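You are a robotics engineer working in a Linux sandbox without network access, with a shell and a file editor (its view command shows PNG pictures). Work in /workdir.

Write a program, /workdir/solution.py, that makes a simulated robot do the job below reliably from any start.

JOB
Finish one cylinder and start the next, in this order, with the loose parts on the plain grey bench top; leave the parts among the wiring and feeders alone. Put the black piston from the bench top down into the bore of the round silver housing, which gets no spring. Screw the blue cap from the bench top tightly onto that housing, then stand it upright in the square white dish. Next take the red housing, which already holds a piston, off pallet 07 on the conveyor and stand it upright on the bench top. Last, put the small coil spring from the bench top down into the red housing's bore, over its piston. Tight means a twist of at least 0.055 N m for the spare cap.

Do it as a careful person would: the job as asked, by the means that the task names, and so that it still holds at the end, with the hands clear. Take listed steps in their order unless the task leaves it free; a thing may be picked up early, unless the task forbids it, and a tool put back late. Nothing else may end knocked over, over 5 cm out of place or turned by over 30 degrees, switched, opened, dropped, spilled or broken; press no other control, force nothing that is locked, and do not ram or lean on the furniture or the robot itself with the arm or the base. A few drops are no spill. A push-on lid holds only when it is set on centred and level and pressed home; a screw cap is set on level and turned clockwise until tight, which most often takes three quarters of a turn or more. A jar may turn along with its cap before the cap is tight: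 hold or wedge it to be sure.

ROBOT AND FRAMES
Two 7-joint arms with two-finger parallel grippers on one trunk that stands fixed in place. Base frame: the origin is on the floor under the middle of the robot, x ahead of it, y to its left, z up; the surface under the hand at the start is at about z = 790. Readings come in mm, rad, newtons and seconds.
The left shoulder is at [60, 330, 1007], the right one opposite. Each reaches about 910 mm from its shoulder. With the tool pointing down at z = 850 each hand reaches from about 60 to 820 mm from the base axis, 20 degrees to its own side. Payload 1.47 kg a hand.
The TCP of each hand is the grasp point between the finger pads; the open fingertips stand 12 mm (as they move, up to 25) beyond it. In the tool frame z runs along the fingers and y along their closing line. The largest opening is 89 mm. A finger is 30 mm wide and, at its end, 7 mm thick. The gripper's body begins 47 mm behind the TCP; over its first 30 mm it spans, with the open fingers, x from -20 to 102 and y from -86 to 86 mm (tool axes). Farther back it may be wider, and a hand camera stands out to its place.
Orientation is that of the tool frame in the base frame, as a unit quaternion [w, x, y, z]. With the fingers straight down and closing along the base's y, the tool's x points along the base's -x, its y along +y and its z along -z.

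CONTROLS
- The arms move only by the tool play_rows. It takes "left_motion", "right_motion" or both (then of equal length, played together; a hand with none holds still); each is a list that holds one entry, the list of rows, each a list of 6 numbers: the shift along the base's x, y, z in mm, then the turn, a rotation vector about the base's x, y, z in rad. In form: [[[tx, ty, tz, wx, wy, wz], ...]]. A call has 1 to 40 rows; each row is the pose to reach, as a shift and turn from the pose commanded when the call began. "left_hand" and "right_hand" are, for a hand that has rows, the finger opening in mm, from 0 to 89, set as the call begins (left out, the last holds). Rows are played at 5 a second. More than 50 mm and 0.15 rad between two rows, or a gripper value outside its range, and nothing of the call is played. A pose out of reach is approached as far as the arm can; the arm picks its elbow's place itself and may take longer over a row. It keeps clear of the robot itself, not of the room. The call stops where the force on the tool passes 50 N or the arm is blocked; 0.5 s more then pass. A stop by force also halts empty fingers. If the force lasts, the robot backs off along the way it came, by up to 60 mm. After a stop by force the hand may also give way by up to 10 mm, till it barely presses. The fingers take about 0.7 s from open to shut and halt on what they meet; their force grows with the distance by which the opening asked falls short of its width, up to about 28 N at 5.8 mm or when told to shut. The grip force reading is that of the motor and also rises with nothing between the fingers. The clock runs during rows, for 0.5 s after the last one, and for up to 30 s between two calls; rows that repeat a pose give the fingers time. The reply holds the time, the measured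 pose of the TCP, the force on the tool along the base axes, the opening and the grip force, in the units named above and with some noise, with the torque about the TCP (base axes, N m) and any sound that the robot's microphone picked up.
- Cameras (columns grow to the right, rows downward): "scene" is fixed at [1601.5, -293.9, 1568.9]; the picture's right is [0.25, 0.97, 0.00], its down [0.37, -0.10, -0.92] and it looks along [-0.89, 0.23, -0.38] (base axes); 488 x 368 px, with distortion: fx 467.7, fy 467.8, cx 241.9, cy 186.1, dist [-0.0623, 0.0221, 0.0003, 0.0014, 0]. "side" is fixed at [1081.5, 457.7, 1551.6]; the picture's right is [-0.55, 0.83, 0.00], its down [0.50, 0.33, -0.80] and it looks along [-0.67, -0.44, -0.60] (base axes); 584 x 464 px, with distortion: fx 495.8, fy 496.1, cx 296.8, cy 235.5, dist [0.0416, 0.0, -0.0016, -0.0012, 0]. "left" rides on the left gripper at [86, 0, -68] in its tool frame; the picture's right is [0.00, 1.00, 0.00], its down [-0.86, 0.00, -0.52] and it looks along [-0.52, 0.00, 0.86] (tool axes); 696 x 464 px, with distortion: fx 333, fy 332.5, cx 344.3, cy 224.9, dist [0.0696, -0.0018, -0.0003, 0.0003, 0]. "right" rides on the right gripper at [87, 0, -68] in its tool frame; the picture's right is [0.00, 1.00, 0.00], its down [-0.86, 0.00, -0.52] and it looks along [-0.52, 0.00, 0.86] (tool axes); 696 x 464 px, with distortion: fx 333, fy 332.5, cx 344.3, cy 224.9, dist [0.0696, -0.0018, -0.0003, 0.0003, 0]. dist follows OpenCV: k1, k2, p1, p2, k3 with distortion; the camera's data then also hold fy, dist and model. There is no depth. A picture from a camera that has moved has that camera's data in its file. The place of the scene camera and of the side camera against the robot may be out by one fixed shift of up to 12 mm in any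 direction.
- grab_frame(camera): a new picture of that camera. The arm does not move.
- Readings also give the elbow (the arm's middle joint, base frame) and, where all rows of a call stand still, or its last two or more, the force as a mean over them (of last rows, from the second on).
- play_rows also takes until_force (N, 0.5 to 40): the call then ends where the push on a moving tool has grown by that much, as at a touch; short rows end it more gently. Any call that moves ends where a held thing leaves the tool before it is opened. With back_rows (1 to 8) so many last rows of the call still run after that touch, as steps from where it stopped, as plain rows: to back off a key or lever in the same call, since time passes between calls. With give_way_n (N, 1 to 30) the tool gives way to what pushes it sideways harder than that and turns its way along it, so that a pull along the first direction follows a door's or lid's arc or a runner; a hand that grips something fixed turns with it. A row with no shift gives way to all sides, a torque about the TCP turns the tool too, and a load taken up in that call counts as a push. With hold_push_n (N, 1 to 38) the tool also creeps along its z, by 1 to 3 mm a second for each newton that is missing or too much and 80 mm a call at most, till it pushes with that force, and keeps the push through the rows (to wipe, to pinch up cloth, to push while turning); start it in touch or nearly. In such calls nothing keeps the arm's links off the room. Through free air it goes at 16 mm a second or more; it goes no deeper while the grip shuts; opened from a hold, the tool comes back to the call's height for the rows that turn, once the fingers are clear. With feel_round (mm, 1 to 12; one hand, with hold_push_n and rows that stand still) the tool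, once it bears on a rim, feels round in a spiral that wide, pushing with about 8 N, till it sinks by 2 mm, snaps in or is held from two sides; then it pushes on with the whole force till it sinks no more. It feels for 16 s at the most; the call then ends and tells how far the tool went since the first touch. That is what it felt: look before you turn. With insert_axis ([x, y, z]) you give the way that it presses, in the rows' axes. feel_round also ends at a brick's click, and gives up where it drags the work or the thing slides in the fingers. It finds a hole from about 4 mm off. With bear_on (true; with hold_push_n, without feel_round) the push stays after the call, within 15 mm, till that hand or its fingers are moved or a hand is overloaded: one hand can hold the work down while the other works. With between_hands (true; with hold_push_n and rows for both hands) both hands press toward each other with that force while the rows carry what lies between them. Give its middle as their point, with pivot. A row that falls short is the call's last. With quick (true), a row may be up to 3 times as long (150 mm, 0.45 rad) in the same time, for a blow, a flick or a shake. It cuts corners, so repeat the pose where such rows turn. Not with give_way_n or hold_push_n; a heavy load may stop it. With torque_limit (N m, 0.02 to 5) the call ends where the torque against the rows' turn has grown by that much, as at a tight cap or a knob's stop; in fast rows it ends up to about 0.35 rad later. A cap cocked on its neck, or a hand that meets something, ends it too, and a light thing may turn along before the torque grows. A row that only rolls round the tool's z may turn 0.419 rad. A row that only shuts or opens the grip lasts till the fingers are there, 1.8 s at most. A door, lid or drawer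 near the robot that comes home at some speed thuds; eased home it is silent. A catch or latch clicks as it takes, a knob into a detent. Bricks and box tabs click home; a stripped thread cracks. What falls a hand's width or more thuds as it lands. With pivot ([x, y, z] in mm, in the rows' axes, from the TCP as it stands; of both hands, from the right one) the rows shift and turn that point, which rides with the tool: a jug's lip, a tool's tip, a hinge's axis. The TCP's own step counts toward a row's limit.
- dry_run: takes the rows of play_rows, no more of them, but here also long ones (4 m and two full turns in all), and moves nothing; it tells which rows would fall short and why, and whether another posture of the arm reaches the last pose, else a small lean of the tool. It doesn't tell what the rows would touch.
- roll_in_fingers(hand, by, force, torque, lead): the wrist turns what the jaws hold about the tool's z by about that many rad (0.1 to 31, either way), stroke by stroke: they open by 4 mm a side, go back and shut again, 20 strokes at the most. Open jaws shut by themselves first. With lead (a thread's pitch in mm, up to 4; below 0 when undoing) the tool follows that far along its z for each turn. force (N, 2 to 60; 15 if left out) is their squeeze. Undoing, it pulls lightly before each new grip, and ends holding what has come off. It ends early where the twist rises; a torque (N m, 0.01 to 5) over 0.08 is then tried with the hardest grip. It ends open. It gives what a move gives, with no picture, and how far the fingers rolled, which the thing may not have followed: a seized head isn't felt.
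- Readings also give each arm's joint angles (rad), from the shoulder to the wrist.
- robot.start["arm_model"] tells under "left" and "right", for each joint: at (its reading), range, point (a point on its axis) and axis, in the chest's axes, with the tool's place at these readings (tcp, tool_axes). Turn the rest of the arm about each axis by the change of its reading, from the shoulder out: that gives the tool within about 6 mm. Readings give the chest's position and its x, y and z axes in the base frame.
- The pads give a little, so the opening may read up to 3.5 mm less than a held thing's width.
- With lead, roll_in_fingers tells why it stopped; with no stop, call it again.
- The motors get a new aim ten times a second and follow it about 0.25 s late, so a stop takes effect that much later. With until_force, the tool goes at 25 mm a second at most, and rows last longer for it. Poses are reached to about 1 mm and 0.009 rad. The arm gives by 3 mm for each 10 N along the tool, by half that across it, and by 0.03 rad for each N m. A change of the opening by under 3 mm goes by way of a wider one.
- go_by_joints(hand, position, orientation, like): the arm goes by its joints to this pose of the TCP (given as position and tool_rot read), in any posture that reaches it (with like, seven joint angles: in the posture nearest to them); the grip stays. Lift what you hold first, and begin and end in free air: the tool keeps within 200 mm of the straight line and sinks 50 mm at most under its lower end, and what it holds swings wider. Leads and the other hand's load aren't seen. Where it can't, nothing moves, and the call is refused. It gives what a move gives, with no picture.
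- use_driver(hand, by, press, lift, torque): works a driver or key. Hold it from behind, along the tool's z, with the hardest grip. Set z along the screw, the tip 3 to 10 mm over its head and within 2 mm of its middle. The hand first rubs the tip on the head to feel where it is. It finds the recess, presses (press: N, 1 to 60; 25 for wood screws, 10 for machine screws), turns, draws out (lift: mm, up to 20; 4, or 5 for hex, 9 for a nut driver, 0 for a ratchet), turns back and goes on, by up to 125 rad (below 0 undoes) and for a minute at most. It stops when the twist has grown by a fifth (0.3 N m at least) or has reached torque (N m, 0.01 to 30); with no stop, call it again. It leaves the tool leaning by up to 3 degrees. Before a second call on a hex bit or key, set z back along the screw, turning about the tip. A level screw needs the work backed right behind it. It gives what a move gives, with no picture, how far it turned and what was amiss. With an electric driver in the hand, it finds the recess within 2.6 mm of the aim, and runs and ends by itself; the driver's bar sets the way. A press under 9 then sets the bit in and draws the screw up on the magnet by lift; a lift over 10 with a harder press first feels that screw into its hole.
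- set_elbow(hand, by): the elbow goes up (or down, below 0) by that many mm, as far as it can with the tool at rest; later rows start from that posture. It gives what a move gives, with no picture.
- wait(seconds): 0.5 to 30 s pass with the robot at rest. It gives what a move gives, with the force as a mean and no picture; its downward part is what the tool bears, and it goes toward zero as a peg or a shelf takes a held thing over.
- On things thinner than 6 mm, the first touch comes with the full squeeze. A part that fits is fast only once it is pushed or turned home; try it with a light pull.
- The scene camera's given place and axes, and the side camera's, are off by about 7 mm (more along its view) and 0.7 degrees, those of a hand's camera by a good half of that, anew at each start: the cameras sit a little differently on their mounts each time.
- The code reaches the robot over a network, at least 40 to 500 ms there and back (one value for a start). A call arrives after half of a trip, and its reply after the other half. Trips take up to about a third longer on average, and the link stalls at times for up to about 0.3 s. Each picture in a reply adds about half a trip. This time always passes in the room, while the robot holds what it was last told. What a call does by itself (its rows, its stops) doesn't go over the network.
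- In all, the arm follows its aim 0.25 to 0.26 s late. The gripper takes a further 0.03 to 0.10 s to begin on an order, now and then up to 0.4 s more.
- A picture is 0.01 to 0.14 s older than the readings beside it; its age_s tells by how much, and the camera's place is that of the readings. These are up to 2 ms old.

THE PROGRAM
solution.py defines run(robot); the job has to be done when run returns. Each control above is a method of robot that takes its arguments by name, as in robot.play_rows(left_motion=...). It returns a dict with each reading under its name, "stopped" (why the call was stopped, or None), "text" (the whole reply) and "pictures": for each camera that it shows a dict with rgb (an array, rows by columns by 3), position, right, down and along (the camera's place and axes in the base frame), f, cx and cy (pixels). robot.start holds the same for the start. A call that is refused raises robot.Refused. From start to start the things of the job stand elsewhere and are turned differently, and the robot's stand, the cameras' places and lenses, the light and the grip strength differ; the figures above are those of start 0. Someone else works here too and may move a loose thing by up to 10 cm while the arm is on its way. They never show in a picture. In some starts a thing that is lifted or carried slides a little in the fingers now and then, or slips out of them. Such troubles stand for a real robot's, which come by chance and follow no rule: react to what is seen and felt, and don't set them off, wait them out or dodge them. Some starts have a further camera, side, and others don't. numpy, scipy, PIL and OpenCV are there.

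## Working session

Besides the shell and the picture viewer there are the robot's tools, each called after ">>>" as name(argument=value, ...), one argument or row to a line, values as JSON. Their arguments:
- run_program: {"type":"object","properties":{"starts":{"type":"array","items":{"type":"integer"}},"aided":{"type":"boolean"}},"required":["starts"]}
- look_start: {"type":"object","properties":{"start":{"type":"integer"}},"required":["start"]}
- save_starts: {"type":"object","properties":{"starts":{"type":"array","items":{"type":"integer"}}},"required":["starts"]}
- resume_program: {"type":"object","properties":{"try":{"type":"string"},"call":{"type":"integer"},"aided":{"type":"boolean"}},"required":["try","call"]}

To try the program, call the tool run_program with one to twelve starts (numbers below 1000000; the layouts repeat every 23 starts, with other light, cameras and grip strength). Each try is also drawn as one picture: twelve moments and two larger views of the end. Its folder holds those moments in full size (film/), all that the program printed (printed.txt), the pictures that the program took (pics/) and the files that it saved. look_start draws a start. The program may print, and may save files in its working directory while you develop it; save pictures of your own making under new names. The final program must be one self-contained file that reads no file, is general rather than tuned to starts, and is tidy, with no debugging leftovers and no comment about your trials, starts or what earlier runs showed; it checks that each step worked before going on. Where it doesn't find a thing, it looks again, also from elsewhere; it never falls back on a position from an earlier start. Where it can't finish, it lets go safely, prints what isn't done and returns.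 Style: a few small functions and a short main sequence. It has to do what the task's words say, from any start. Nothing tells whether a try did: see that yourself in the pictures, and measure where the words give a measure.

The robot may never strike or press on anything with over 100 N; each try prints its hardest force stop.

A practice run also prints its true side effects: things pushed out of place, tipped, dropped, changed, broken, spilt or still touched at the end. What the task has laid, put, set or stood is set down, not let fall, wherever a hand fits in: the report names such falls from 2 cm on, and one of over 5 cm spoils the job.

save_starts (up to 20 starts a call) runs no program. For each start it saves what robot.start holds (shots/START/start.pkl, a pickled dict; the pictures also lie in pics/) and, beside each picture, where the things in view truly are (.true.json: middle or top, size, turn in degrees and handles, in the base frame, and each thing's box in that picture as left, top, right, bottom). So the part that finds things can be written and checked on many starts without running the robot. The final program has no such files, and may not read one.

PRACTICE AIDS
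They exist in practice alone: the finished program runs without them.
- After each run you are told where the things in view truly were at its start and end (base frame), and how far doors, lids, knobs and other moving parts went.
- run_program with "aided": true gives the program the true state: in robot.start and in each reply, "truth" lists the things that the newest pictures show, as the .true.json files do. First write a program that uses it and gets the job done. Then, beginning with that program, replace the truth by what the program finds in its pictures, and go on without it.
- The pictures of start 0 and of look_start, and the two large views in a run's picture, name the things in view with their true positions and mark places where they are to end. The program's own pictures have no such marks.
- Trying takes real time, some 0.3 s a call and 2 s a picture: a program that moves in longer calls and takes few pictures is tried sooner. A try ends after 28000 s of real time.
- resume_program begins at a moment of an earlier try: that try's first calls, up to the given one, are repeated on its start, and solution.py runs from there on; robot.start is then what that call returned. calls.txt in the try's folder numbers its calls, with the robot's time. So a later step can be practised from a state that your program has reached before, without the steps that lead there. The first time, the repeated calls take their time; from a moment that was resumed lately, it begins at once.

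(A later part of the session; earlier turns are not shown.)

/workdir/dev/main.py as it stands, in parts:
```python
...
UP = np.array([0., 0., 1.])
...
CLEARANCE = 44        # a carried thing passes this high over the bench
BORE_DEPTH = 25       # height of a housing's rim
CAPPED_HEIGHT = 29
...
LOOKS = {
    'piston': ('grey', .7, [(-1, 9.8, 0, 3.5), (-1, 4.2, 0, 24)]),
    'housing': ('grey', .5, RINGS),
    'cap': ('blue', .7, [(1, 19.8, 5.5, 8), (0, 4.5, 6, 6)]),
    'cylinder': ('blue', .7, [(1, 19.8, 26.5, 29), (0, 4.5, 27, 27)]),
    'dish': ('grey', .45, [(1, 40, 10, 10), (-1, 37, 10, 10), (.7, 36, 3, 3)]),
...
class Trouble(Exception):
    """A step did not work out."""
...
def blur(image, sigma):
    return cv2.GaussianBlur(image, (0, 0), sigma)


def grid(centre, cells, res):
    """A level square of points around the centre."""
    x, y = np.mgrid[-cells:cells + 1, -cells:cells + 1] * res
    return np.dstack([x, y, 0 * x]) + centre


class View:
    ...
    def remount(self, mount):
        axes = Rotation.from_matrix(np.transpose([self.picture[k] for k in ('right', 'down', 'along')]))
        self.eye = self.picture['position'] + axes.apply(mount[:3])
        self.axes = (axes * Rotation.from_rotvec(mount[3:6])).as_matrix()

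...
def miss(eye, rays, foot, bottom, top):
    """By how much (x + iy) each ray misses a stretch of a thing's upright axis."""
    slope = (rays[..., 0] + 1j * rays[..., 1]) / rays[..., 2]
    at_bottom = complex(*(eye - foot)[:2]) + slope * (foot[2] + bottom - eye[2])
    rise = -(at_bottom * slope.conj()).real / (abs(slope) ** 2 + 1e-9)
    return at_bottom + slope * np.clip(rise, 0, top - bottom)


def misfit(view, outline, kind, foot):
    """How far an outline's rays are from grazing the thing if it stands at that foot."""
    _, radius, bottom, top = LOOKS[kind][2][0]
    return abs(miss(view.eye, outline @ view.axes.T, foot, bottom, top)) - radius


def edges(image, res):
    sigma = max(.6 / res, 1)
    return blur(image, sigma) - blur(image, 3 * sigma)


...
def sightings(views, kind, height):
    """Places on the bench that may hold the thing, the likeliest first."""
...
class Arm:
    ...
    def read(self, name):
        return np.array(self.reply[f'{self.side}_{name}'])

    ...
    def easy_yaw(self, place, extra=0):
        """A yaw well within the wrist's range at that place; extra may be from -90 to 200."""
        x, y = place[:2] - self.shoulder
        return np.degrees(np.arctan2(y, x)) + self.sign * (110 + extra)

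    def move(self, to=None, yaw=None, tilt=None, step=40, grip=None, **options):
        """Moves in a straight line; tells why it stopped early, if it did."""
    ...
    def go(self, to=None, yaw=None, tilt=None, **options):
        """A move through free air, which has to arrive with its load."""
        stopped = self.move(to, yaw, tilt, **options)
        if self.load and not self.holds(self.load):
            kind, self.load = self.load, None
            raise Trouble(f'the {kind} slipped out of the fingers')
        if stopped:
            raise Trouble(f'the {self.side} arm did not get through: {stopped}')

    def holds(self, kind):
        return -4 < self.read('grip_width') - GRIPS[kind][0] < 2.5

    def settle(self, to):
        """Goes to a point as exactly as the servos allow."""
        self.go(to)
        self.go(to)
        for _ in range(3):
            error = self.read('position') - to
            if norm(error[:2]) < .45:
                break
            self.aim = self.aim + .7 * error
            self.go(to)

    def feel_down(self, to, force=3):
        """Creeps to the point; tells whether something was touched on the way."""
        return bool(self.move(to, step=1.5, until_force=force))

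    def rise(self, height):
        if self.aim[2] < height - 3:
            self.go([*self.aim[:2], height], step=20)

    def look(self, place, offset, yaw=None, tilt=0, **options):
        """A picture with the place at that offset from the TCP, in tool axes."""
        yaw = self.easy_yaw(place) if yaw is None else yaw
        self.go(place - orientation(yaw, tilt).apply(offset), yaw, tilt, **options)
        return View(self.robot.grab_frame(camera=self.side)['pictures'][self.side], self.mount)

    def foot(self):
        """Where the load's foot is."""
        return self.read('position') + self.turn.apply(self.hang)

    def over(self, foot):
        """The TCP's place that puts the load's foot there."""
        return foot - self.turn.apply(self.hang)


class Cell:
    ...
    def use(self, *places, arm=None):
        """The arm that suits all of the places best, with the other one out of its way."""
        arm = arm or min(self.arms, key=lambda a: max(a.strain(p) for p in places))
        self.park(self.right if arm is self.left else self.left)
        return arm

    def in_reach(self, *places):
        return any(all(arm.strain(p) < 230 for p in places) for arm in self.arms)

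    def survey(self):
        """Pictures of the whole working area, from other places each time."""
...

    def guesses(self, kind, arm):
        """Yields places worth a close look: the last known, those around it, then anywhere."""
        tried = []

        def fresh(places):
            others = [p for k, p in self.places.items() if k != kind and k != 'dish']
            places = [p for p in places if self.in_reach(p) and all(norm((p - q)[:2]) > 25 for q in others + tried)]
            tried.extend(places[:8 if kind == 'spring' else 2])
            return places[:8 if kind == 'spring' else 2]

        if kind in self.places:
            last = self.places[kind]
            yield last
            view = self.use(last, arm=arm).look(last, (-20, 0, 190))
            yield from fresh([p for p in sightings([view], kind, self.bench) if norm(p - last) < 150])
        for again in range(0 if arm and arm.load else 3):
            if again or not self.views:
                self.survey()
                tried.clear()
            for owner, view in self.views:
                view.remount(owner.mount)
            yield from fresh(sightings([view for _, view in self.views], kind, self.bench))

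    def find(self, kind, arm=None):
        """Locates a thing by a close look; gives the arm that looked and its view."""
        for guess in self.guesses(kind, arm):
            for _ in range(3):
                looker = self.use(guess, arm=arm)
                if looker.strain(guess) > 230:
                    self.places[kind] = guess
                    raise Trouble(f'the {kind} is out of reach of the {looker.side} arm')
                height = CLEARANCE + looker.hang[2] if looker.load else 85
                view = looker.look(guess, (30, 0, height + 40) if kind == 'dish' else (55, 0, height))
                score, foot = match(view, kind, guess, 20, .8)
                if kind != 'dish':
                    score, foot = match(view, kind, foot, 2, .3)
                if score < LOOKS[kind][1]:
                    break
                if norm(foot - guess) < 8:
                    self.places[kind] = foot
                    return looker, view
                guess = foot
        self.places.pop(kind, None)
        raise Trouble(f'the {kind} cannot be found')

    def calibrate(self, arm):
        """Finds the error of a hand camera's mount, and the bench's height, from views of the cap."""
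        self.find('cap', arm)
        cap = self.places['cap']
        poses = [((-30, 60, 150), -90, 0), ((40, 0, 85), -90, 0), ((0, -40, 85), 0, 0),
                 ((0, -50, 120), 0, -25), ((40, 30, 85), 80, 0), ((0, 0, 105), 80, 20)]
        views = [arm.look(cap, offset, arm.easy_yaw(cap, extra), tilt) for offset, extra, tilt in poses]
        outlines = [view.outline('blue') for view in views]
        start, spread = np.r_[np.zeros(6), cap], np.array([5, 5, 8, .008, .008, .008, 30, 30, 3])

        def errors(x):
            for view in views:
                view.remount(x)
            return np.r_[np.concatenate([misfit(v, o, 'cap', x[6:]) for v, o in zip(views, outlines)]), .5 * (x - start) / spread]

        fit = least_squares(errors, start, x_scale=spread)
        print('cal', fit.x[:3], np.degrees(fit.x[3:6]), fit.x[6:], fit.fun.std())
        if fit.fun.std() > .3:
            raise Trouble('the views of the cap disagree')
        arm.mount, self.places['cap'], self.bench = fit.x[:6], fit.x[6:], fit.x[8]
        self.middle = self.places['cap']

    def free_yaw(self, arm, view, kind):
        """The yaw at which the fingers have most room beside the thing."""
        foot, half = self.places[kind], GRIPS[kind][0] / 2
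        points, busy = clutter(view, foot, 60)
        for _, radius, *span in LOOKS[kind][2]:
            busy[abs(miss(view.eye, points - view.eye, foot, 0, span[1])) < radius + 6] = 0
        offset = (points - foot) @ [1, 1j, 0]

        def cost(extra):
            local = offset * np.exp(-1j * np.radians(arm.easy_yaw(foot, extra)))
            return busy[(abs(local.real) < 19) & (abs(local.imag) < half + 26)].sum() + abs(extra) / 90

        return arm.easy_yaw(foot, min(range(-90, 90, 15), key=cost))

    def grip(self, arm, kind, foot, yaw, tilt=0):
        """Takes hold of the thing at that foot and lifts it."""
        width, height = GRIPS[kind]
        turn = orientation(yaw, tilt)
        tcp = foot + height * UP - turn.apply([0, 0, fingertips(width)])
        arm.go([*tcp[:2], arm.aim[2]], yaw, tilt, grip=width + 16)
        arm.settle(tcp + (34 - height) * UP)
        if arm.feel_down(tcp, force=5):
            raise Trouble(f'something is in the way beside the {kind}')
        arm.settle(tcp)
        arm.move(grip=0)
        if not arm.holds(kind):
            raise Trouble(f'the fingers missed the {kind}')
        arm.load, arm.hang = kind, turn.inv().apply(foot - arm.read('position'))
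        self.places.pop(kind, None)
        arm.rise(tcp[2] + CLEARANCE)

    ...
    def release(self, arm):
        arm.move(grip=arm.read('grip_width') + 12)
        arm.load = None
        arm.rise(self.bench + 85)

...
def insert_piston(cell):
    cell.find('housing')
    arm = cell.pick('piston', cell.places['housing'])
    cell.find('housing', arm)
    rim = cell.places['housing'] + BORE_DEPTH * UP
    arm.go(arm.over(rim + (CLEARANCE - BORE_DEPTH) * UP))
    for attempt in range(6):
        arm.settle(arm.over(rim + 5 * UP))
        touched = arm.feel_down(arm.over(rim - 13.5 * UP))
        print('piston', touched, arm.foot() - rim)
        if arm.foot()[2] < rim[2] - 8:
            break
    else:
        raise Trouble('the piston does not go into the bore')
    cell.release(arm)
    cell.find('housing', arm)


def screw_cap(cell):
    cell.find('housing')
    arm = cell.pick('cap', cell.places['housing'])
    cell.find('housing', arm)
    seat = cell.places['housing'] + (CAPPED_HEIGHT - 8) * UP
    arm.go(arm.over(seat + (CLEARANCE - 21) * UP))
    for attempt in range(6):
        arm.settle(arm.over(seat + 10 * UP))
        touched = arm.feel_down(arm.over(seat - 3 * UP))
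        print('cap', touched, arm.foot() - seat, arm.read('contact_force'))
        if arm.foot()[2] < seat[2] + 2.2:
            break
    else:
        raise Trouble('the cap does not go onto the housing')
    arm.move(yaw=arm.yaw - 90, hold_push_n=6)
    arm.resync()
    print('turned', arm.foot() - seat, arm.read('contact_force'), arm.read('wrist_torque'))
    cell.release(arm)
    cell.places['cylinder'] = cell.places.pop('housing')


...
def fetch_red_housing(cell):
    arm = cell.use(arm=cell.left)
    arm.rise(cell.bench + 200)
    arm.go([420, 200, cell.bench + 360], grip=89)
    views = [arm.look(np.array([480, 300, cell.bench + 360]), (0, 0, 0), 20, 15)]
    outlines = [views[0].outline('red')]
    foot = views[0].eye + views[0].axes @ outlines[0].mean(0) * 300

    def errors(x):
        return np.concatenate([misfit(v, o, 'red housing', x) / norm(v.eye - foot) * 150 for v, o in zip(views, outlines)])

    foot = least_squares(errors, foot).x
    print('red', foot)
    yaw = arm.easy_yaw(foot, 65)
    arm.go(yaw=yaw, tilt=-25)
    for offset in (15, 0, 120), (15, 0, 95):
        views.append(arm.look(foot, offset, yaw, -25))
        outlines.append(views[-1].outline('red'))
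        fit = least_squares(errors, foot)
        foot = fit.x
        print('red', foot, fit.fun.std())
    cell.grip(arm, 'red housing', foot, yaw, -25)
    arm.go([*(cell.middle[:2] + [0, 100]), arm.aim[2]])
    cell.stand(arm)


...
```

View /workdir/v/a.png

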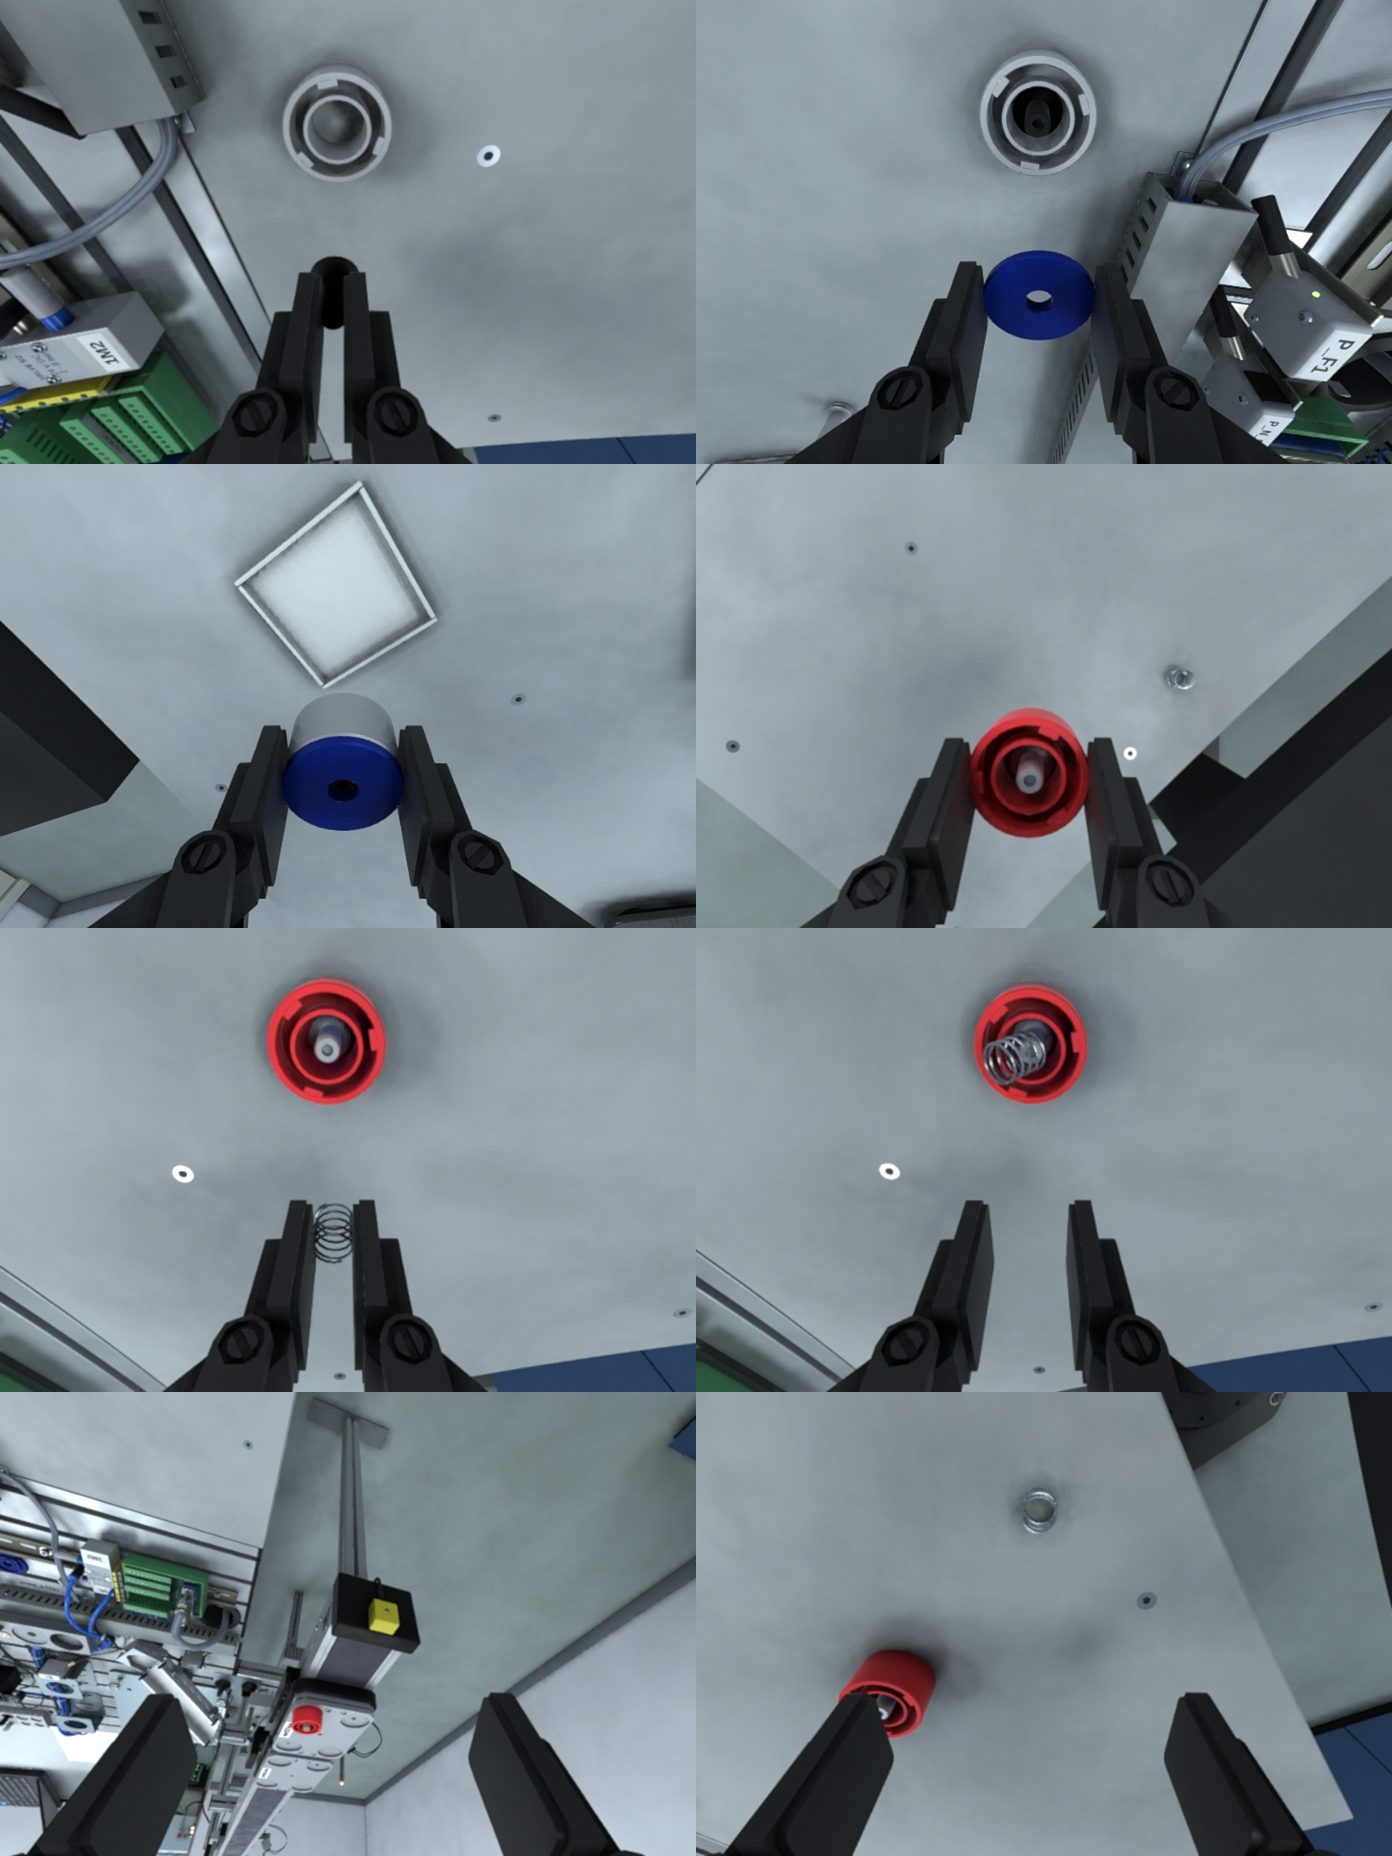

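```bash
cd /workdir; python3 - <<'E'
s=open('dev/main.py').read()
def rep(a,b,new):
    global s
    i=s.index(a);j=s.index(b,i);s=s[:i]+new+s[j:]
rep('def misfit(','def edges(','''def fit_outlines(views, kind, foot, mount, doubt):
    """The foot and camera mount that best explain a coloured thing's outlines, and the misfit in pixels.

    doubt holds the standard deviations of the given mount (six numbers) and foot (three).
    """
    channel, _, ((_, radius, bottom, top), *_) = LOOKS[kind]
    outlines = [view.outline(channel) for view in views]
    start, doubt = np.r_[mount, foot, 0], np.r_[doubt, .5]      # the last is how far blur eats into an outline

    def errors(x):
        gaps = []
        for view, outline in zip(views, outlines):
            view.remount(x[:6])
            gap = abs(miss(view.eye, outline @ view.axes.T, x[6:9], bottom, top)) - radius
            gaps.append(gap * view.lens[0, 0] / norm(x[6:9] - view.eye) + x[9])
        return np.r_[np.concatenate(gaps), (x - start) / doubt]

    fit = least_squares(errors, start, x_scale=doubt)
    print('fit', fit.x[:3], np.degrees(fit.x[3:6]), fit.x[6:], fit.fun.std())
    return fit.x[6:9], fit.x[:6], fit.fun.std()


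''')
s=s.replace("(1, 19.8,","(1, 20,")
rep("        outlines = [view.outline('blue')","    def free_yaw",'''        cap, mount, misfit = fit_outlines(views, 'cap', cap, arm.mount, [5, 5, 8, .008, .008, .008, 30, 30, 3])
        if misfit > .7:
            raise Trouble('the views of the cap disagree')
        arm.mount, self.places['cap'], self.middle, self.bench = mount, cap, cap, cap[2]

''')
rep("    def settle(","    def rise(",'''    def settle(self, to):
        """Goes to a point, and corrects what the servos leave over."""
        self.go(to)
        for _ in range(2):
            error = self.read('position') - to
            if norm(error) < .9:
                break
            self.aim = self.aim + .4 * error
            self.go(to)

    def feel_down(self, to, force=3):
        """Creeps to the point; tells whether something was touched on the way."""
        touched = self.move(to, step=1.5, until_force=force)
        self.check_load()
        return bool(touched)

    def feel_in(self, mouth, depth, play):
        """Lowers the load's foot that deep into a mouth, by light touches where the mouth most likely is."""
        spots = grid(mouth, 24, .25)
        away = norm(spots - mouth, axis=2)
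        odds = np.exp(-(away / .6) ** 2) + .01 * np.exp(-(away / 3.5) ** 2)
        self.settle(self.over(mouth + (CLEARANCE - BORE_DEPTH) * UP))
        self.feel_down(self.over(mouth + 4 * UP))
        for _ in range(20):
            spot = spots.reshape(-1, 3)[blur(odds, 3).argmax()]
            self.settle(self.over(np.r_[spot[:2], max(self.foot()[2], mouth[2]) + 2.5]))
            touched = self.feel_down(self.over(spot - depth * UP))
            print('feel', self.load, touched, spot - mouth, self.foot() - mouth)
            if self.foot()[2] < mouth[2] - .45 * depth:
                return
            odds *= 1 - .9 * np.exp(-(norm((spots - self.foot())[..., :2], axis=2) / play) ** 4)
        raise Trouble(f'the {self.load} does not go in')

''')
rep("        if self.load and not self.holds(self.load):","        if stopped:\n            raise","        self.check_load()\n")
s=s.replace("    def holds(self, kind):",'''    def check_load(self):
        if self.load and not self.holds(self.load):
            kind, self.load = self.load, None
            raise Trouble(f'the {kind} slipped out of the fingers')

    def holds(self, kind):''')
s=s.replace("turn.inv().apply(foot - arm.read('position'))","turn.inv().apply(foot - arm.read('position')) * [1, 0, 1]")
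rep("    def guesses(","    def find(",'''    def guesses(self, kind, arm):
        """Yields places worth a close look: the last known, those around it, then anywhere."""
        def likely(views):
            others = [p for k, p in self.places.items() if k not in (kind, 'dish')]
            places = [p for p in sightings(views, kind, self.bench)
                      if self.in_reach(p) and all(norm((p - q)[:2]) > 25 for q in others)]
            return places[:8 if kind == 'spring' else 2]

        def surveyed():
            for owner, view in self.views:
                view.remount(owner.mount)
            return likely([view for _, view in self.views])

        known = [self.places[kind]] if kind in self.places else surveyed()
        if known:
            yield known[0]
            yield from likely([self.use(known[0], arm=arm).look(known[0], (-20, 0, 190))])[:2]
            yield from known[1:]
        for _ in range(0 if arm and arm.load else 2):
            self.survey()
            yield from surveyed()

''')
rep("    rim = cell.places['housing'] + BORE","    cell.release(arm)","    arm.feel_in(cell.places['housing'] + BORE_DEPTH * UP, 13.5, .7)\n")
rep("    seat = cell.places['housing']","    arm.move(yaw=arm.yaw - 90","    seat = cell.places['housing'] + (CAPPED_HEIGHT - 8) * UP\n    arm.feel_in(cell.places['housing'] + BORE_DEPTH * UP, 5, 1.2)\n")
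rep("    arm.go(arm.over(rim + (CLEARANCE - BORE_DEPTH) * UP))\n    arm.settle(arm.over(rim + 6","    cell.release(arm)","    arm.feel_in(rim + 2 * UP, 9.5, 1.2)\n")
rep("    views = [arm.look(np.array([480, 300","    cell.grip(arm, 'red housing'",'''    views = [arm.look(np.array([x, y, cell.bench + 360]), (0, 0, 0), yaw, 15) for x, y, yaw in ((520, 170, 40), (480, 330, 10))]
    foot = views[1].eye + views[1].axes @ views[1].outline('red').mean(0) * 350
    doubt = [1e-6] * 6 + [300] * 3
    foot, _, misfit = fit_outlines(views, 'red housing', foot, arm.mount, doubt)
    yaw = arm.easy_yaw(foot, 65)
    arm.go(yaw=yaw, tilt=-25)
    views.append(arm.look(foot, (15, 0, 100), yaw, -25))
    foot, _, misfit = fit_outlines(views, 'red housing', foot, arm.mount, doubt)
''')
s=s.replace("    arm.go([420, 200, cell.bench + 360], grip=89)\n","    arm.go([420, 100, cell.bench + 360], grip=89)\n")
open('dev/main.py','w').write(s)
E
cat > solution.py <<'E'
import sys; sys.path.insert(0,'/workdir/dev')
from wrap import run
E
cat > dev/sum.sh <<'E'
#!/bin/bash
for d in /workdir/runs/$1*; do echo "== $d"; grep -E '^>>>|left the tool|PICX' $d/trace.txt | cut -c1-150 | grep -v -E "${2:-zzzz}"; done
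E
chmod +x dev/sum.sh
```

```text
(no output)
```

>>> run_program(
  starts=[0,1,2,4,5,6],
  aided=true,
)

```text
start 0: the program ran to its end; ended at 577 s after 329 calls; force stops 0; side effects: none; picture: runs/021_start0/film.png
truly, at the start (base frame, mm): large piston middle [317.0, 163.0, 802.0], turned 114.0 degrees; housing silver top [302.0, 235.0, 793.0], turned 154.0 degrees; large-bore housing middle [302.0, 235.0, 802.0], turned 76.0 degrees; weighing dish top [261.0, -31.0, 793.0], turned 107.0 degrees; large-bore housing middle [692.0, 363.0, 973.0], turned -100.0 degrees; assembly bench top top [380.0, -400.0, 790.0], turned -90.0 degrees; coil spring middle [384.0, 103.0, 798.0], turned 62.0 degrees; housing red top [692.0, 363.0, 964.0], turned -90.0 degrees; near limit switch middle [550.0, 398.0, 939.0], slid to -0.0 (shut 0.0, open 4.0)
truly, at the end (base frame, mm): large piston middle [263.0, -29.0, 808.0], turned -71.0 degrees; housing silver top [263.0, -29.0, 796.0], turned -36.0 degrees; large-bore housing middle [263.0, -29.0, 805.0], turned -114.0 degrees; weighing dish top [261.0, -31.0, 793.0], turned 107.0 degrees; large-bore housing middle [388.0, -19.0, 802.0], turned -154.0 degrees; assembly bench top top [380.0, -400.0, 790.0], turned -90.0 degrees; coil spring middle [387.0, -21.0, 805.0], turned 58.0 degrees; housing red top [388.0, -19.0, 793.0], turned -144.0 degrees; near limit switch middle [550.0, 398.0, 939.0], slid to -0.0 (shut 0.0, open 4.0)
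truly, parts that move: near limit switch slides from 0 (shut) to 4 (open) mm: -0 at the start, -0 to -0 on the way, -0 at the end; gauge plunger slides from 0 (shut) to 55 (open) mm: -0 at the start, -0 to -0 on the way, -0 at the end; spring slide slides from 0 (shut) to 80 (open) mm: 0 at the start, 0 to 0 on the way, 0 at the end; conveyor clamp knob turns from 0 (shut) to 180 (open) degrees: 0 at the start, 0 to 0 on the way, 0 at the end; clamp link slides from -5 (shut) to 5 (open) mm: 0 at the start, 0 to 0 on the way, 0 at the end; plate clamp knob turns from 0 (shut) to 180 (open) degrees: 0 at the start, 0 to 0 on the way, 0 at the end
screw_cap: the cap does not go in

start 1: the program ran to its end; ended at 290 s after 174 calls; force stops 0; side effects: none; picture: runs/021_start1/film.png
truly, at the start (base frame, mm): large piston middle [462.0, 229.0, 802.0], turned 8.0 degrees; housing silver top [585.0, 139.0, 793.0], turned -46.0 degrees; large-bore housing middle [585.0, 139.0, 802.0], turned -124.0 degrees; weighing dish top [606.0, -42.0, 793.0], turned -167.0 degrees; large-bore housing middle [792.0, 413.0, 973.0], turned -100.0 degrees; assembly bench top top [480.0, -350.0, 790.0], turned -90.0 degrees; coil spring middle [556.0, 269.0, 798.0], turned -44.0 degrees; housing red top [792.0, 413.0, 964.0], turned -90.0 degrees; small piston middle [465.0, -70.0, 802.0], turned -90.0 degrees; spare cap middle [450.0, 30.0, 794.0], turned -90.0 degrees
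truly, at the end (base frame, mm): large piston middle [605.0, -42.0, 808.0], turned 139.0 degrees; housing silver top [605.0, -42.0, 796.0], turned 91.0 degrees; large-bore housing middle [605.0, -42.0, 805.0], turned 13.0 degrees; weighing dish top [606.0, -42.0, 793.0], turned -167.0 degrees; large-bore housing middle [465.0, 27.0, 802.0], turned -144.0 degrees; assembly bench top top [480.0, -350.0, 790.0], turned -90.0 degrees; coil spring middle [463.0, 27.0, 805.0], turned -74.0 degrees; housing red top [465.0, 27.0, 793.0], turned -134.0 degrees
truly, parts that move: gauge plunger slides from 0 (shut) to 55 (open) mm: -0 at the start, -0 to -0 on the way, -0 at the end; spring slide slides from 0 (shut) to 80 (open) mm: 0 at the start, 0 to 0 on the way, 0 at the end; conveyor clamp knob turns from 0 (shut) to 180 (open) degrees: 0 at the start, 0 to 0 on the way, 0 at the end; clamp link slides from -5 (shut) to 5 (open) mm: 0 at the start, 0 to 0 on the way, 0 at the end; plate clamp knob turns from 0 (shut) to 180 (open) degrees: 0 at the start, 0 to 0 on the way, 0 at the end; near limit switch slides from 0 (shut) to 4 (open) mm: -0 at the start, -0 to -0 on the way, -0 at the end

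start 2: the program ran to its end; ended at 257 s after 152 calls; force stops 0; side effects: none; picture: runs/021_start2/film.png
truly, at the start (base frame, mm): large piston middle [306.0, 52.0, 802.0], turned -51.0 degrees; housing silver top [517.0, 85.0, 793.0], turned -172.0 degrees; large-bore housing middle [517.0, 85.0, 802.0], turned 110.0 degrees; weighing dish top [365.0, -178.0, 793.0], turned 30.0 degrees; large-bore housing middle [742.0, 363.0, 973.0], turned -100.0 degrees; assembly bench top top [430.0, -400.0, 790.0], turned -90.0 degrees; coil spring middle [447.0, -34.0, 798.0], turned -142.0 degrees; housing red top [742.0, 363.0, 964.0], turned -90.0 degrees; weighing dish middle [365.0, -178.0, 795.0], turned 30.0 degrees; small piston middle [460.0, -197.0, 802.0], turned -90.0 degrees; spare cap middle [400.0, -20.0, 794.0], turned -90.0 degrees; near limit switch middle [600.0, 398.0, 939.0], slid to -0.0 (shut 0.0, open 4.0)
truly, at the end (base frame, mm): large piston middle [306.0, 52.0, 802.0], turned -51.0 degrees; housing silver top [517.0, 85.0, 793.0], turned -172.0 degrees; large-bore housing middle [517.0, 85.0, 802.0], turned 110.0 degrees; weighing dish top [365.0, -178.0, 793.0], turned 30.0 degrees; large-bore housing middle [742.0, 363.0, 973.0], turned -100.0 degrees; assembly bench top top [430.0, -400.0, 790.0], turned -90.0 degrees; coil spring middle [447.0, -34.0, 798.0], turned -142.0 degrees; housing red top [742.0, 363.0, 964.0], turned -90.0 degrees; near limit switch middle [600.0, 398.0, 939.0], slid to -0.0 (shut 0.0, open 4.0); weighing dish middle [365.0, -178.0, 795.0], turned 30.0 degrees; small piston middle [460.0, -197.0, 802.0], turned -90.0 degrees
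truly, parts that move: near limit switch slides from 0 (shut) to 4 (open) mm: -0 at the start, -0 to -0 on the way, -0 at the end; gauge plunger slides from 0 (shut) to 55 (open) mm: -0 at the start, -0 to -0 on the way, -0 at the end; spring slide slides from 0 (shut) to 80 (open) mm: 0 at the start, 0 to 0 on the way, 0 at the end; clamp link slides from -5 (shut) to 5 (open) mm: 0 at the start, 0 to 0 on the way, 0 at the end; conveyor clamp knob turns from 0 (shut) to 180 (open) degrees: 0 at the start, 0 to 0 on the way, 0 at the end
get_ready: the cap cannot be found
get_ready: the cap cannot be found
get_ready: the cap cannot be found

start 4: the program crashed; ended at 70 s after 49 calls; force stops 0; side effects: none; picture: runs/021_start4/film.png
truly, at the start (base frame, mm): large piston middle [238.0, 186.0, 802.0], turned 43.0 degrees; housing silver top [309.0, 120.0, 793.0], turned -72.0 degrees; large-bore housing middle [309.0, 120.0, 802.0], turned -150.0 degrees; weighing dish top [228.0, -92.0, 793.0], turned -31.0 degrees; large-bore housing middle [692.0, 413.0, 973.0], turned -100.0 degrees; assembly bench top top [380.0, -350.0, 790.0], turned -90.0 degrees; coil spring middle [396.0, 77.0, 798.0], turned -93.0 degrees; housing red top [692.0, 413.0, 964.0], turned -90.0 degrees; small piston middle [345.0, -70.0, 802.0], turned -90.0 degrees; spare cap middle [350.0, 30.0, 794.0], turned -90.0 degrees; weighing dish middle [228.0, -92.0, 795.0], turned -31.0 degrees
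truly, at the end (base frame, mm): large piston middle [238.0, 186.0, 802.0], turned 43.0 degrees; housing silver top [309.0, 120.0, 793.0], turned -72.0 degrees; large-bore housing middle [309.0, 120.0, 802.0], turned -150.0 degrees; weighing dish top [228.0, -92.0, 793.0], turned -31.0 degrees; large-bore housing middle [692.0, 413.0, 973.0], turned -100.0 degrees; assembly bench top top [380.0, -350.0, 790.0], turned -90.0 degrees; coil spring middle [396.0, 77.0, 798.0], turned -93.0 degrees; housing red top [692.0, 413.0, 964.0], turned -90.0 degrees; near limit switch middle [550.0, 448.0, 939.0], slid to -0.0 (shut 0.0, open 4.0); gauge plunger middle [660.0, -500.0, 952.0], slid to -0.0 (shut 0.0, open 55.0); small piston middle [692.0, 413.0, 976.0], turned -90.0 degrees
truly, parts that move: near limit switch slides from 0 (shut) to 4 (open) mm: -0 at the start, -0 to -0 on the way, -0 at the end; gauge plunger slides from 0 (shut) to 55 (open) mm: -0 at the start, -0 to -0 on the way, -0 at the end; spring slide slides from 0 (shut) to 80 (open) mm: 0 at the start, 0 to 0 on the way, 0 at the end; clamp link slides from -5 (shut) to 5 (open) mm: 0 at the start, 0 to 0 on the way, 0 at the end; conveyor clamp knob turns from 0 (shut) to 180 (open) degrees: 0 at the start, 0 to 0 on the way, 0 at the end
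get_ready: the cap cannot be found
get_ready: the left arm did not get through: fell short
get_ready: the left arm did not get through: fell short
Traceback (most recent call last):
  File "/workdir/dev/wrap.py", line 50, in run
    try: (entry or main.run)(spy)
         ~~~~~~~~~~~~~~~~~~~^^^^^
  File "/workdir/dev/main.py", line 604, in run
    cell.park(arm)
    ~~~~~~~~~^^^^^
  File "/workdir/dev/main.py", line 348, in park
    arm.go(spot, 20 * arm.sign, 0, grip=89)
    ~~~~~~^^^^^^^^^^^^^^^^^^^^^^^^^^^^^^^^^
  File "/workdir/dev/main.py", line 271, in go
    raise Trouble(f'the {self.side} arm did not get through: {stopped}')
main.Trouble: the left arm did not get through: fell short

start 5: the program ran to its end; ended at 206 s after 117 calls; force stops 0; side effects: none; picture: runs/021_start5/film.png
truly, at the start (base frame, mm): large piston middle [508.0, -149.0, 802.0], turned -99.0 degrees; housing silver top [365.0, 1.0, 793.0], turned -94.0 degrees; large-bore housing middle [365.0, 1.0, 802.0], turned -172.0 degrees; weighing dish top [581.0, -25.0, 793.0], turned 60.0 degrees; large-bore housing middle [792.0, 363.0, 973.0], turned -100.0 degrees; assembly bench top top [480.0, -400.0, 790.0], turned -90.0 degrees; coil spring middle [450.0, -169.0, 798.0], turned -111.0 degrees; housing red top [792.0, 363.0, 964.0], turned -90.0 degrees; spare cap middle [450.0, -20.0, 794.0], turned -90.0 degrees
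truly, at the end (base frame, mm): large piston middle [508.0, -149.0, 802.0], turned -99.0 degrees; housing silver top [365.0, 1.0, 793.0], turned -94.0 degrees; large-bore housing middle [365.0, 1.0, 802.0], turned -172.0 degrees; weighing dish top [581.0, -25.0, 793.0], turned 60.0 degrees; large-bore housing middle [792.0, 363.0, 973.0], turned -100.0 degrees; assembly bench top top [480.0, -400.0, 790.0], turned -90.0 degrees; coil spring middle [450.0, -169.0, 798.0], turned -111.0 degrees; housing red top [792.0, 363.0, 964.0], turned -90.0 degrees; small piston middle [510.0, -251.0, 802.0], turned -90.0 degrees
truly, parts that move: gauge plunger slides from 0 (shut) to 55 (open) mm: -0 at the start, -0 to -0 on the way, -0 at the end; spring slide slides from 0 (shut) to 80 (open) mm: 0 at the start, 0 to 0 on the way, 0 at the end
get_ready: the cap cannot be found
get_ready: the cap cannot be found
get_ready: the cap cannot be found

start 6: the program ran to its end; ended at 279 s after 159 calls; force stops 0; side effects: none; picture: runs/021_start6/film.png
truly, at the start (base frame, mm): large piston middle [397.0, -269.0, 802.0], turned 46.0 degrees; housing silver top [478.0, 199.0, 793.0], turned 11.0 degrees; large-bore housing middle [478.0, 199.0, 802.0], turned -68.0 degrees; weighing dish top [448.0, -142.0, 793.0], turned -84.0 degrees; large-bore housing middle [742.0, 363.0, 973.0], turned -100.0 degrees; assembly bench top top [430.0, -400.0, 790.0], turned -90.0 degrees; coil spring middle [572.0, 117.0, 798.0], turned -125.0 degrees; housing red top [742.0, 363.0, 964.0], turned -90.0 degrees; near limit switch middle [600.0, 398.0, 939.0], slid to -0.0 (shut 0.0, open 4.0); spare cap middle [400.0, -20.0, 794.0], turned -90.0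 degrees; weighing dish middle [448.0, -142.0, 795.0], turned -84.0 degrees
truly, at the end (base frame, mm): large piston middle [418.0, -175.0, 812.0], turned 55.0 degrees; housing silver top [478.0, 199.0, 793.0], turned 11.0 degrees; large-bore housing middle [478.0, 199.0, 802.0], turned -68.0 degrees; weighing dish top [448.0, -142.0, 793.0], turned -84.0 degrees; large-bore housing middle [742.0, 363.0, 973.0], turned -100.0 degrees; assembly bench top top [430.0, -400.0, 790.0], turned -90.0 degrees; coil spring middle [572.0, 117.0, 798.0], turned -125.0 degrees; housing red top [742.0, 363.0, 964.0], turned -90.0 degrees; near limit switch middle [600.0, 398.0, 939.0], slid to -0.0 (shut 0.0, open 4.0); small piston middle [460.0, -236.0, 802.0], turned -90.0 degrees
truly, parts that move: near limit switch slides from 0 (shut) to 4 (open) mm: -0 at the start, -0 to -0 on the way, -0 at the end; spring slide slides from 0 (shut) to 80 (open) mm: 0 at the start, 0 to 0 on the way, 0 at the end; gauge plunger slides from 0 (shut) to 55 (open) mm: -0 at the start, -0 to -0 on the way, -0 at the end; conveyor clamp knob turns from 0 (shut) to 180 (open) degrees: 0 at the start, 0 to 0 on the way, 0 at the end
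insert_piston: the piston slipped out of the fingers
insert_piston: the piston cannot be found
insert_piston: the piston cannot be found
```

```bash
cd /workdir; dev/sum.sh 021
```

```text
== /workdir/runs/021_start0
>>> fit [ 2.01  1.4  -2.47] [ 0.16 -0.1  -0.04] [349.78 -20.2  788.57   0.35] 0.23006269248325076
>>> fit [-2.55  1.02  4.22] [-0.17 -0.06  0.13] [350.6  -19.56 788.87   0.39] 0.23775406587899137
>>> feel piston True [0. 0. 0.] [ 0.27 -0.06 -1.4 ]
>>> feel piston True [-0.25  0.    0.  ] [  1.17   1.04 -13.3 ]
>>> feel cap True [0. 0. 0.] [-0.77  0.3  -0.2 ]
>>> feel cap True [0.25 0.   0.  ] [-0.12  0.41 -1.  ]
>>> feel cap True [ 0.25 -0.5   0.  ] [-0.29 -0.77 -2.2 ]
>>> feel cap True [0.75 0.   0.  ] [ 1.13 -0.24 -0.2 ]
>>> feel cap True [0.75 1.25 0.  ] [0.61 0.54 0.  ]
>>> feel cap True [ 0.5  -2.25  0.  ] [ 1.04 -1.94 -0.  ]
>>> feel cap True [-0.25  2.5   0.  ] [ 0.21  2.79 -0.2 ]
>>> feel cap True [-2.25 -1.    0.  ] [-1.74 -0.49  0.1 ]
>>> feel cap True [-2.    1.75  0.  ] [-2.44  1.21 -0.1 ]
>>> feel cap True [2.5  1.25 0.  ] [ 2.95  1.4  -0.3 ]
>>> feel cap True [-1.25 -2.5   0.  ] [-2.   -1.83 -0.2 ]
>>> feel cap True [ 2.75 -1.    0.  ] [ 3.08 -1.35 -0.2 ]
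>>> feel cap True [-0.5 -3.   0. ] [-0.17 -4.34  0.1 ]
>>> feel cap True [-1.5  2.5  0. ] [-1.34  3.31 -0.3 ]
>>> feel cap True [-0.5 -2.5  0. ] [-0.67 -2.71  0.1 ]
>>> feel cap True [1.5  2.25 0.  ] [ 2.56  3.51 -0.2 ]
>>> feel cap True [1.25 1.75 0.  ] [-0.04  0.91 -0.4 ]
>>> feel cap True [-3.75 -0.5   0.  ] [-3.87 -0.41 -0.1 ]
>>> feel cap True [1.5  1.75 0.  ] [ 1.88  2.06 -0.4 ]
>>> feel cap True [ 2.   -3.25  0.  ] [ 1.56 -3.47 -0.2 ]
>>> screw_cap: the cap does not go in
>>> feel cap True [0. 0. 0.] [-0.83  0.66 -0.  ]
>>> feel cap True [ 0.25 -0.25  0.  ] [ 0.49 -0.79 -0.6 ]
>>> feel cap True [0.25 0.25 0.  ] [ 0.29  0.61 -0.3 ]
>>> feel cap True [-0.25 -0.25  0.  ] [-0.81  0.6  -0.4 ]
>>> feel cap True [-0.25 -0.5   0.  ] [ 0.16 -0.51 -0.9 ]
>>> feel cap True [-1.5  -1.25  0.  ] [-2.61 -1.3  -0.1 ]
>>> feel cap True [2.  0.5 0. ] [3.64 0.69 0.1 ]
>>> feel cap True [1.5 1.5 0. ] [ 0.84  2.59 -0.1 ]
>>> feel cap True [-0.5  -2.25  0.  ] [ 0.05 -2.81 -1.6 ]
>>> feel cap True [1.75 0.25 0.  ] [ 0.65  0.51 -0.  ]
>>> feel cap True [ 2.25 -1.25  0.  ] [ 1.65 -0.69  0.2 ]
>>> feel cap True [-1. -1.  0.] [-0.54 -0.63 -0.19]
>>> feel cap True [-1.75  2.25  0.  ] [-1.87  1.46 -0.  ]
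>>> feel cap True [ 2.25 -2.25  0.  ] [ 2.43 -1.78 -0.3 ]
>>> feel cap True [2.25 1.75 0.  ] [ 3.03  2.26 -0.2 ]
>>> feel cap True [-1.  3.  0.] [-1.99  2.67 -0.1 ]
>>> feel cap True [-1.5 -2.5  0. ] [ 0.01 -2.41 -2.7 ]
>>> turned [1.33 0.13 0.8 ] [ 0.2 -0.2  5.8] [ 0.02 -0.02  0.01]
>>> top [ 0.19 -0.76  1.95] [-0.1  0.2  1.1]
>>> twist [0.09 3.84 1.35] [-4.3 -7.4 30.6] [-0.42  0.24 -0.03]
>>> twist [1.69 5.54 1.35] [-1.1 -3.  27.2] [-0.23  0.21  0.08]
>>> twist [4.59 6.74 0.95] [-0.2 -1.8 29.4] [-0.14  0.05  0.09]
241 398.6 r [309.2 239.8 844.4] F [0.3 0.2 0.7] Tz 0.01 g 20.0 q7 -0.318  stopped in row 6 (right hand): the held thing left the tool; the commanded p
>>> fit [ 2.01  1.4  -2.47] [ 0.16 -0.1  -0.04] [692.51 363.2  961.43   1.75] 1.0316859734577746
>>> fit [ 2.01  1.4  -2.47] [ 0.16 -0.1  -0.04] [691.98 362.99 961.89   1.42] 1.0082571952813386
>>> rod 0.9249333739280701 [-0.5   0.06  0.  ]
>>> feel spring False [0. 0. 0.] [ -0.97  -2.14 -10.1 ]
== /workdir/runs/021_start1
>>> fit [-3.38  2.21 -2.24] [-0.29  0.22  0.56] [449.79  30.17 789.08   0.39] 0.2026199494127422
>>> fit [2.1  0.76 1.46] [-0.18 -0.16  0.03] [449.99  29.28 788.94   0.31] 0.27038975284021133
>>> feel piston False [0. 0. 0.] [  0.41   0.52 -14.  ]
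>>> feel cap True [0. 0. 0.] [-0.51 -0.64 -3.5 ]
>>> turned [ 1.98 -2.53  0.41] [ 1.3 -0.9  6.1] [-0.05  0.01  0.01]
>>> top [-0.23  1.12  1.78] [-0.3 -0.7  0.6]
>>> twist [ 4.97 -0.18  0.18] [-5.4  0.8 27.7] [0.1  0.3  0.06]
>>> twist [ 7.37 -0.58  0.28] [-0.7  1.2 29.5] [-0.03 -0.05  0.1 ]
>>> twist [ 9.07 -0.88  0.58] [ 4.1  0.5 28.2] [-0.26 -0.1   0.14]
101 159.0 l [595.5 137.1 844.3] F [-1.3  0.3  1.3] Tz 0.03 g 19.9 q7 -2.239  stopped in row 4 (left hand): the held thing left the tool; the commanded
>>> fit [-3.38  2.21 -2.24] [-0.29  0.22  0.56] [791.95 414.19 961.52   1.72] 1.0554218282837138
>>> fit [-3.38  2.21 -2.24] [-0.29  0.22  0.56] [791.41 413.8  961.95   1.33] 1.0759622597952938
>>> rod 0.9063207507133484 [-0.49  0.33  0.  ]
>>> feel spring False [0. 0. 0.] [-0.13  0.1  -9.  ]
== /workdir/runs/021_start2
>>> fit [-2.58  1.48 -0.34] [ 0.35 -0.17 -0.03] [400.58 -20.3  789.21   0.34] 0.2139868027466217
>>> get_ready: the cap cannot be found
>>> get_ready: the cap cannot be found
>>> get_ready: the cap cannot be found
>>> not done: get_ready
== /workdir/runs/021_start4
>>> get_ready: the cap cannot be found
>>> get_ready: the left arm did not get through: fell short
>>> get_ready: the left arm did not get through: fell short
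>>> not done: get_ready
== /workdir/runs/021_start5
>>> get_ready: the cap cannot be found
>>> get_ready: the cap cannot be found
>>> get_ready: the cap cannot be found
>>> not done: get_ready
== /workdir/runs/021_start6
>>> fit [-1.24 -3.39  1.15] [-0.16 -0.23  0.22] [400.02 -19.58 788.87   0.31] 0.3082406108251256
>>> fit [ 3.95 -2.59 -2.1 ] [-0.62 -0.13 -0.07] [400.4  -20.33 788.86   0.3 ] 0.30298515889075356
62 114.8 r [464.7  -2.8 875.2] F [-0.3  2.2 -1.4] Tz 0.02 g 0.0 q7 -1.22  stopped in row 9 (right hand): the held thing left the tool; the commanded p
>>> insert_piston: the piston slipped out of the fingers
>>> insert_piston: the piston cannot be found
>>> insert_piston: the piston cannot be found
>>> not done: insert_piston
```

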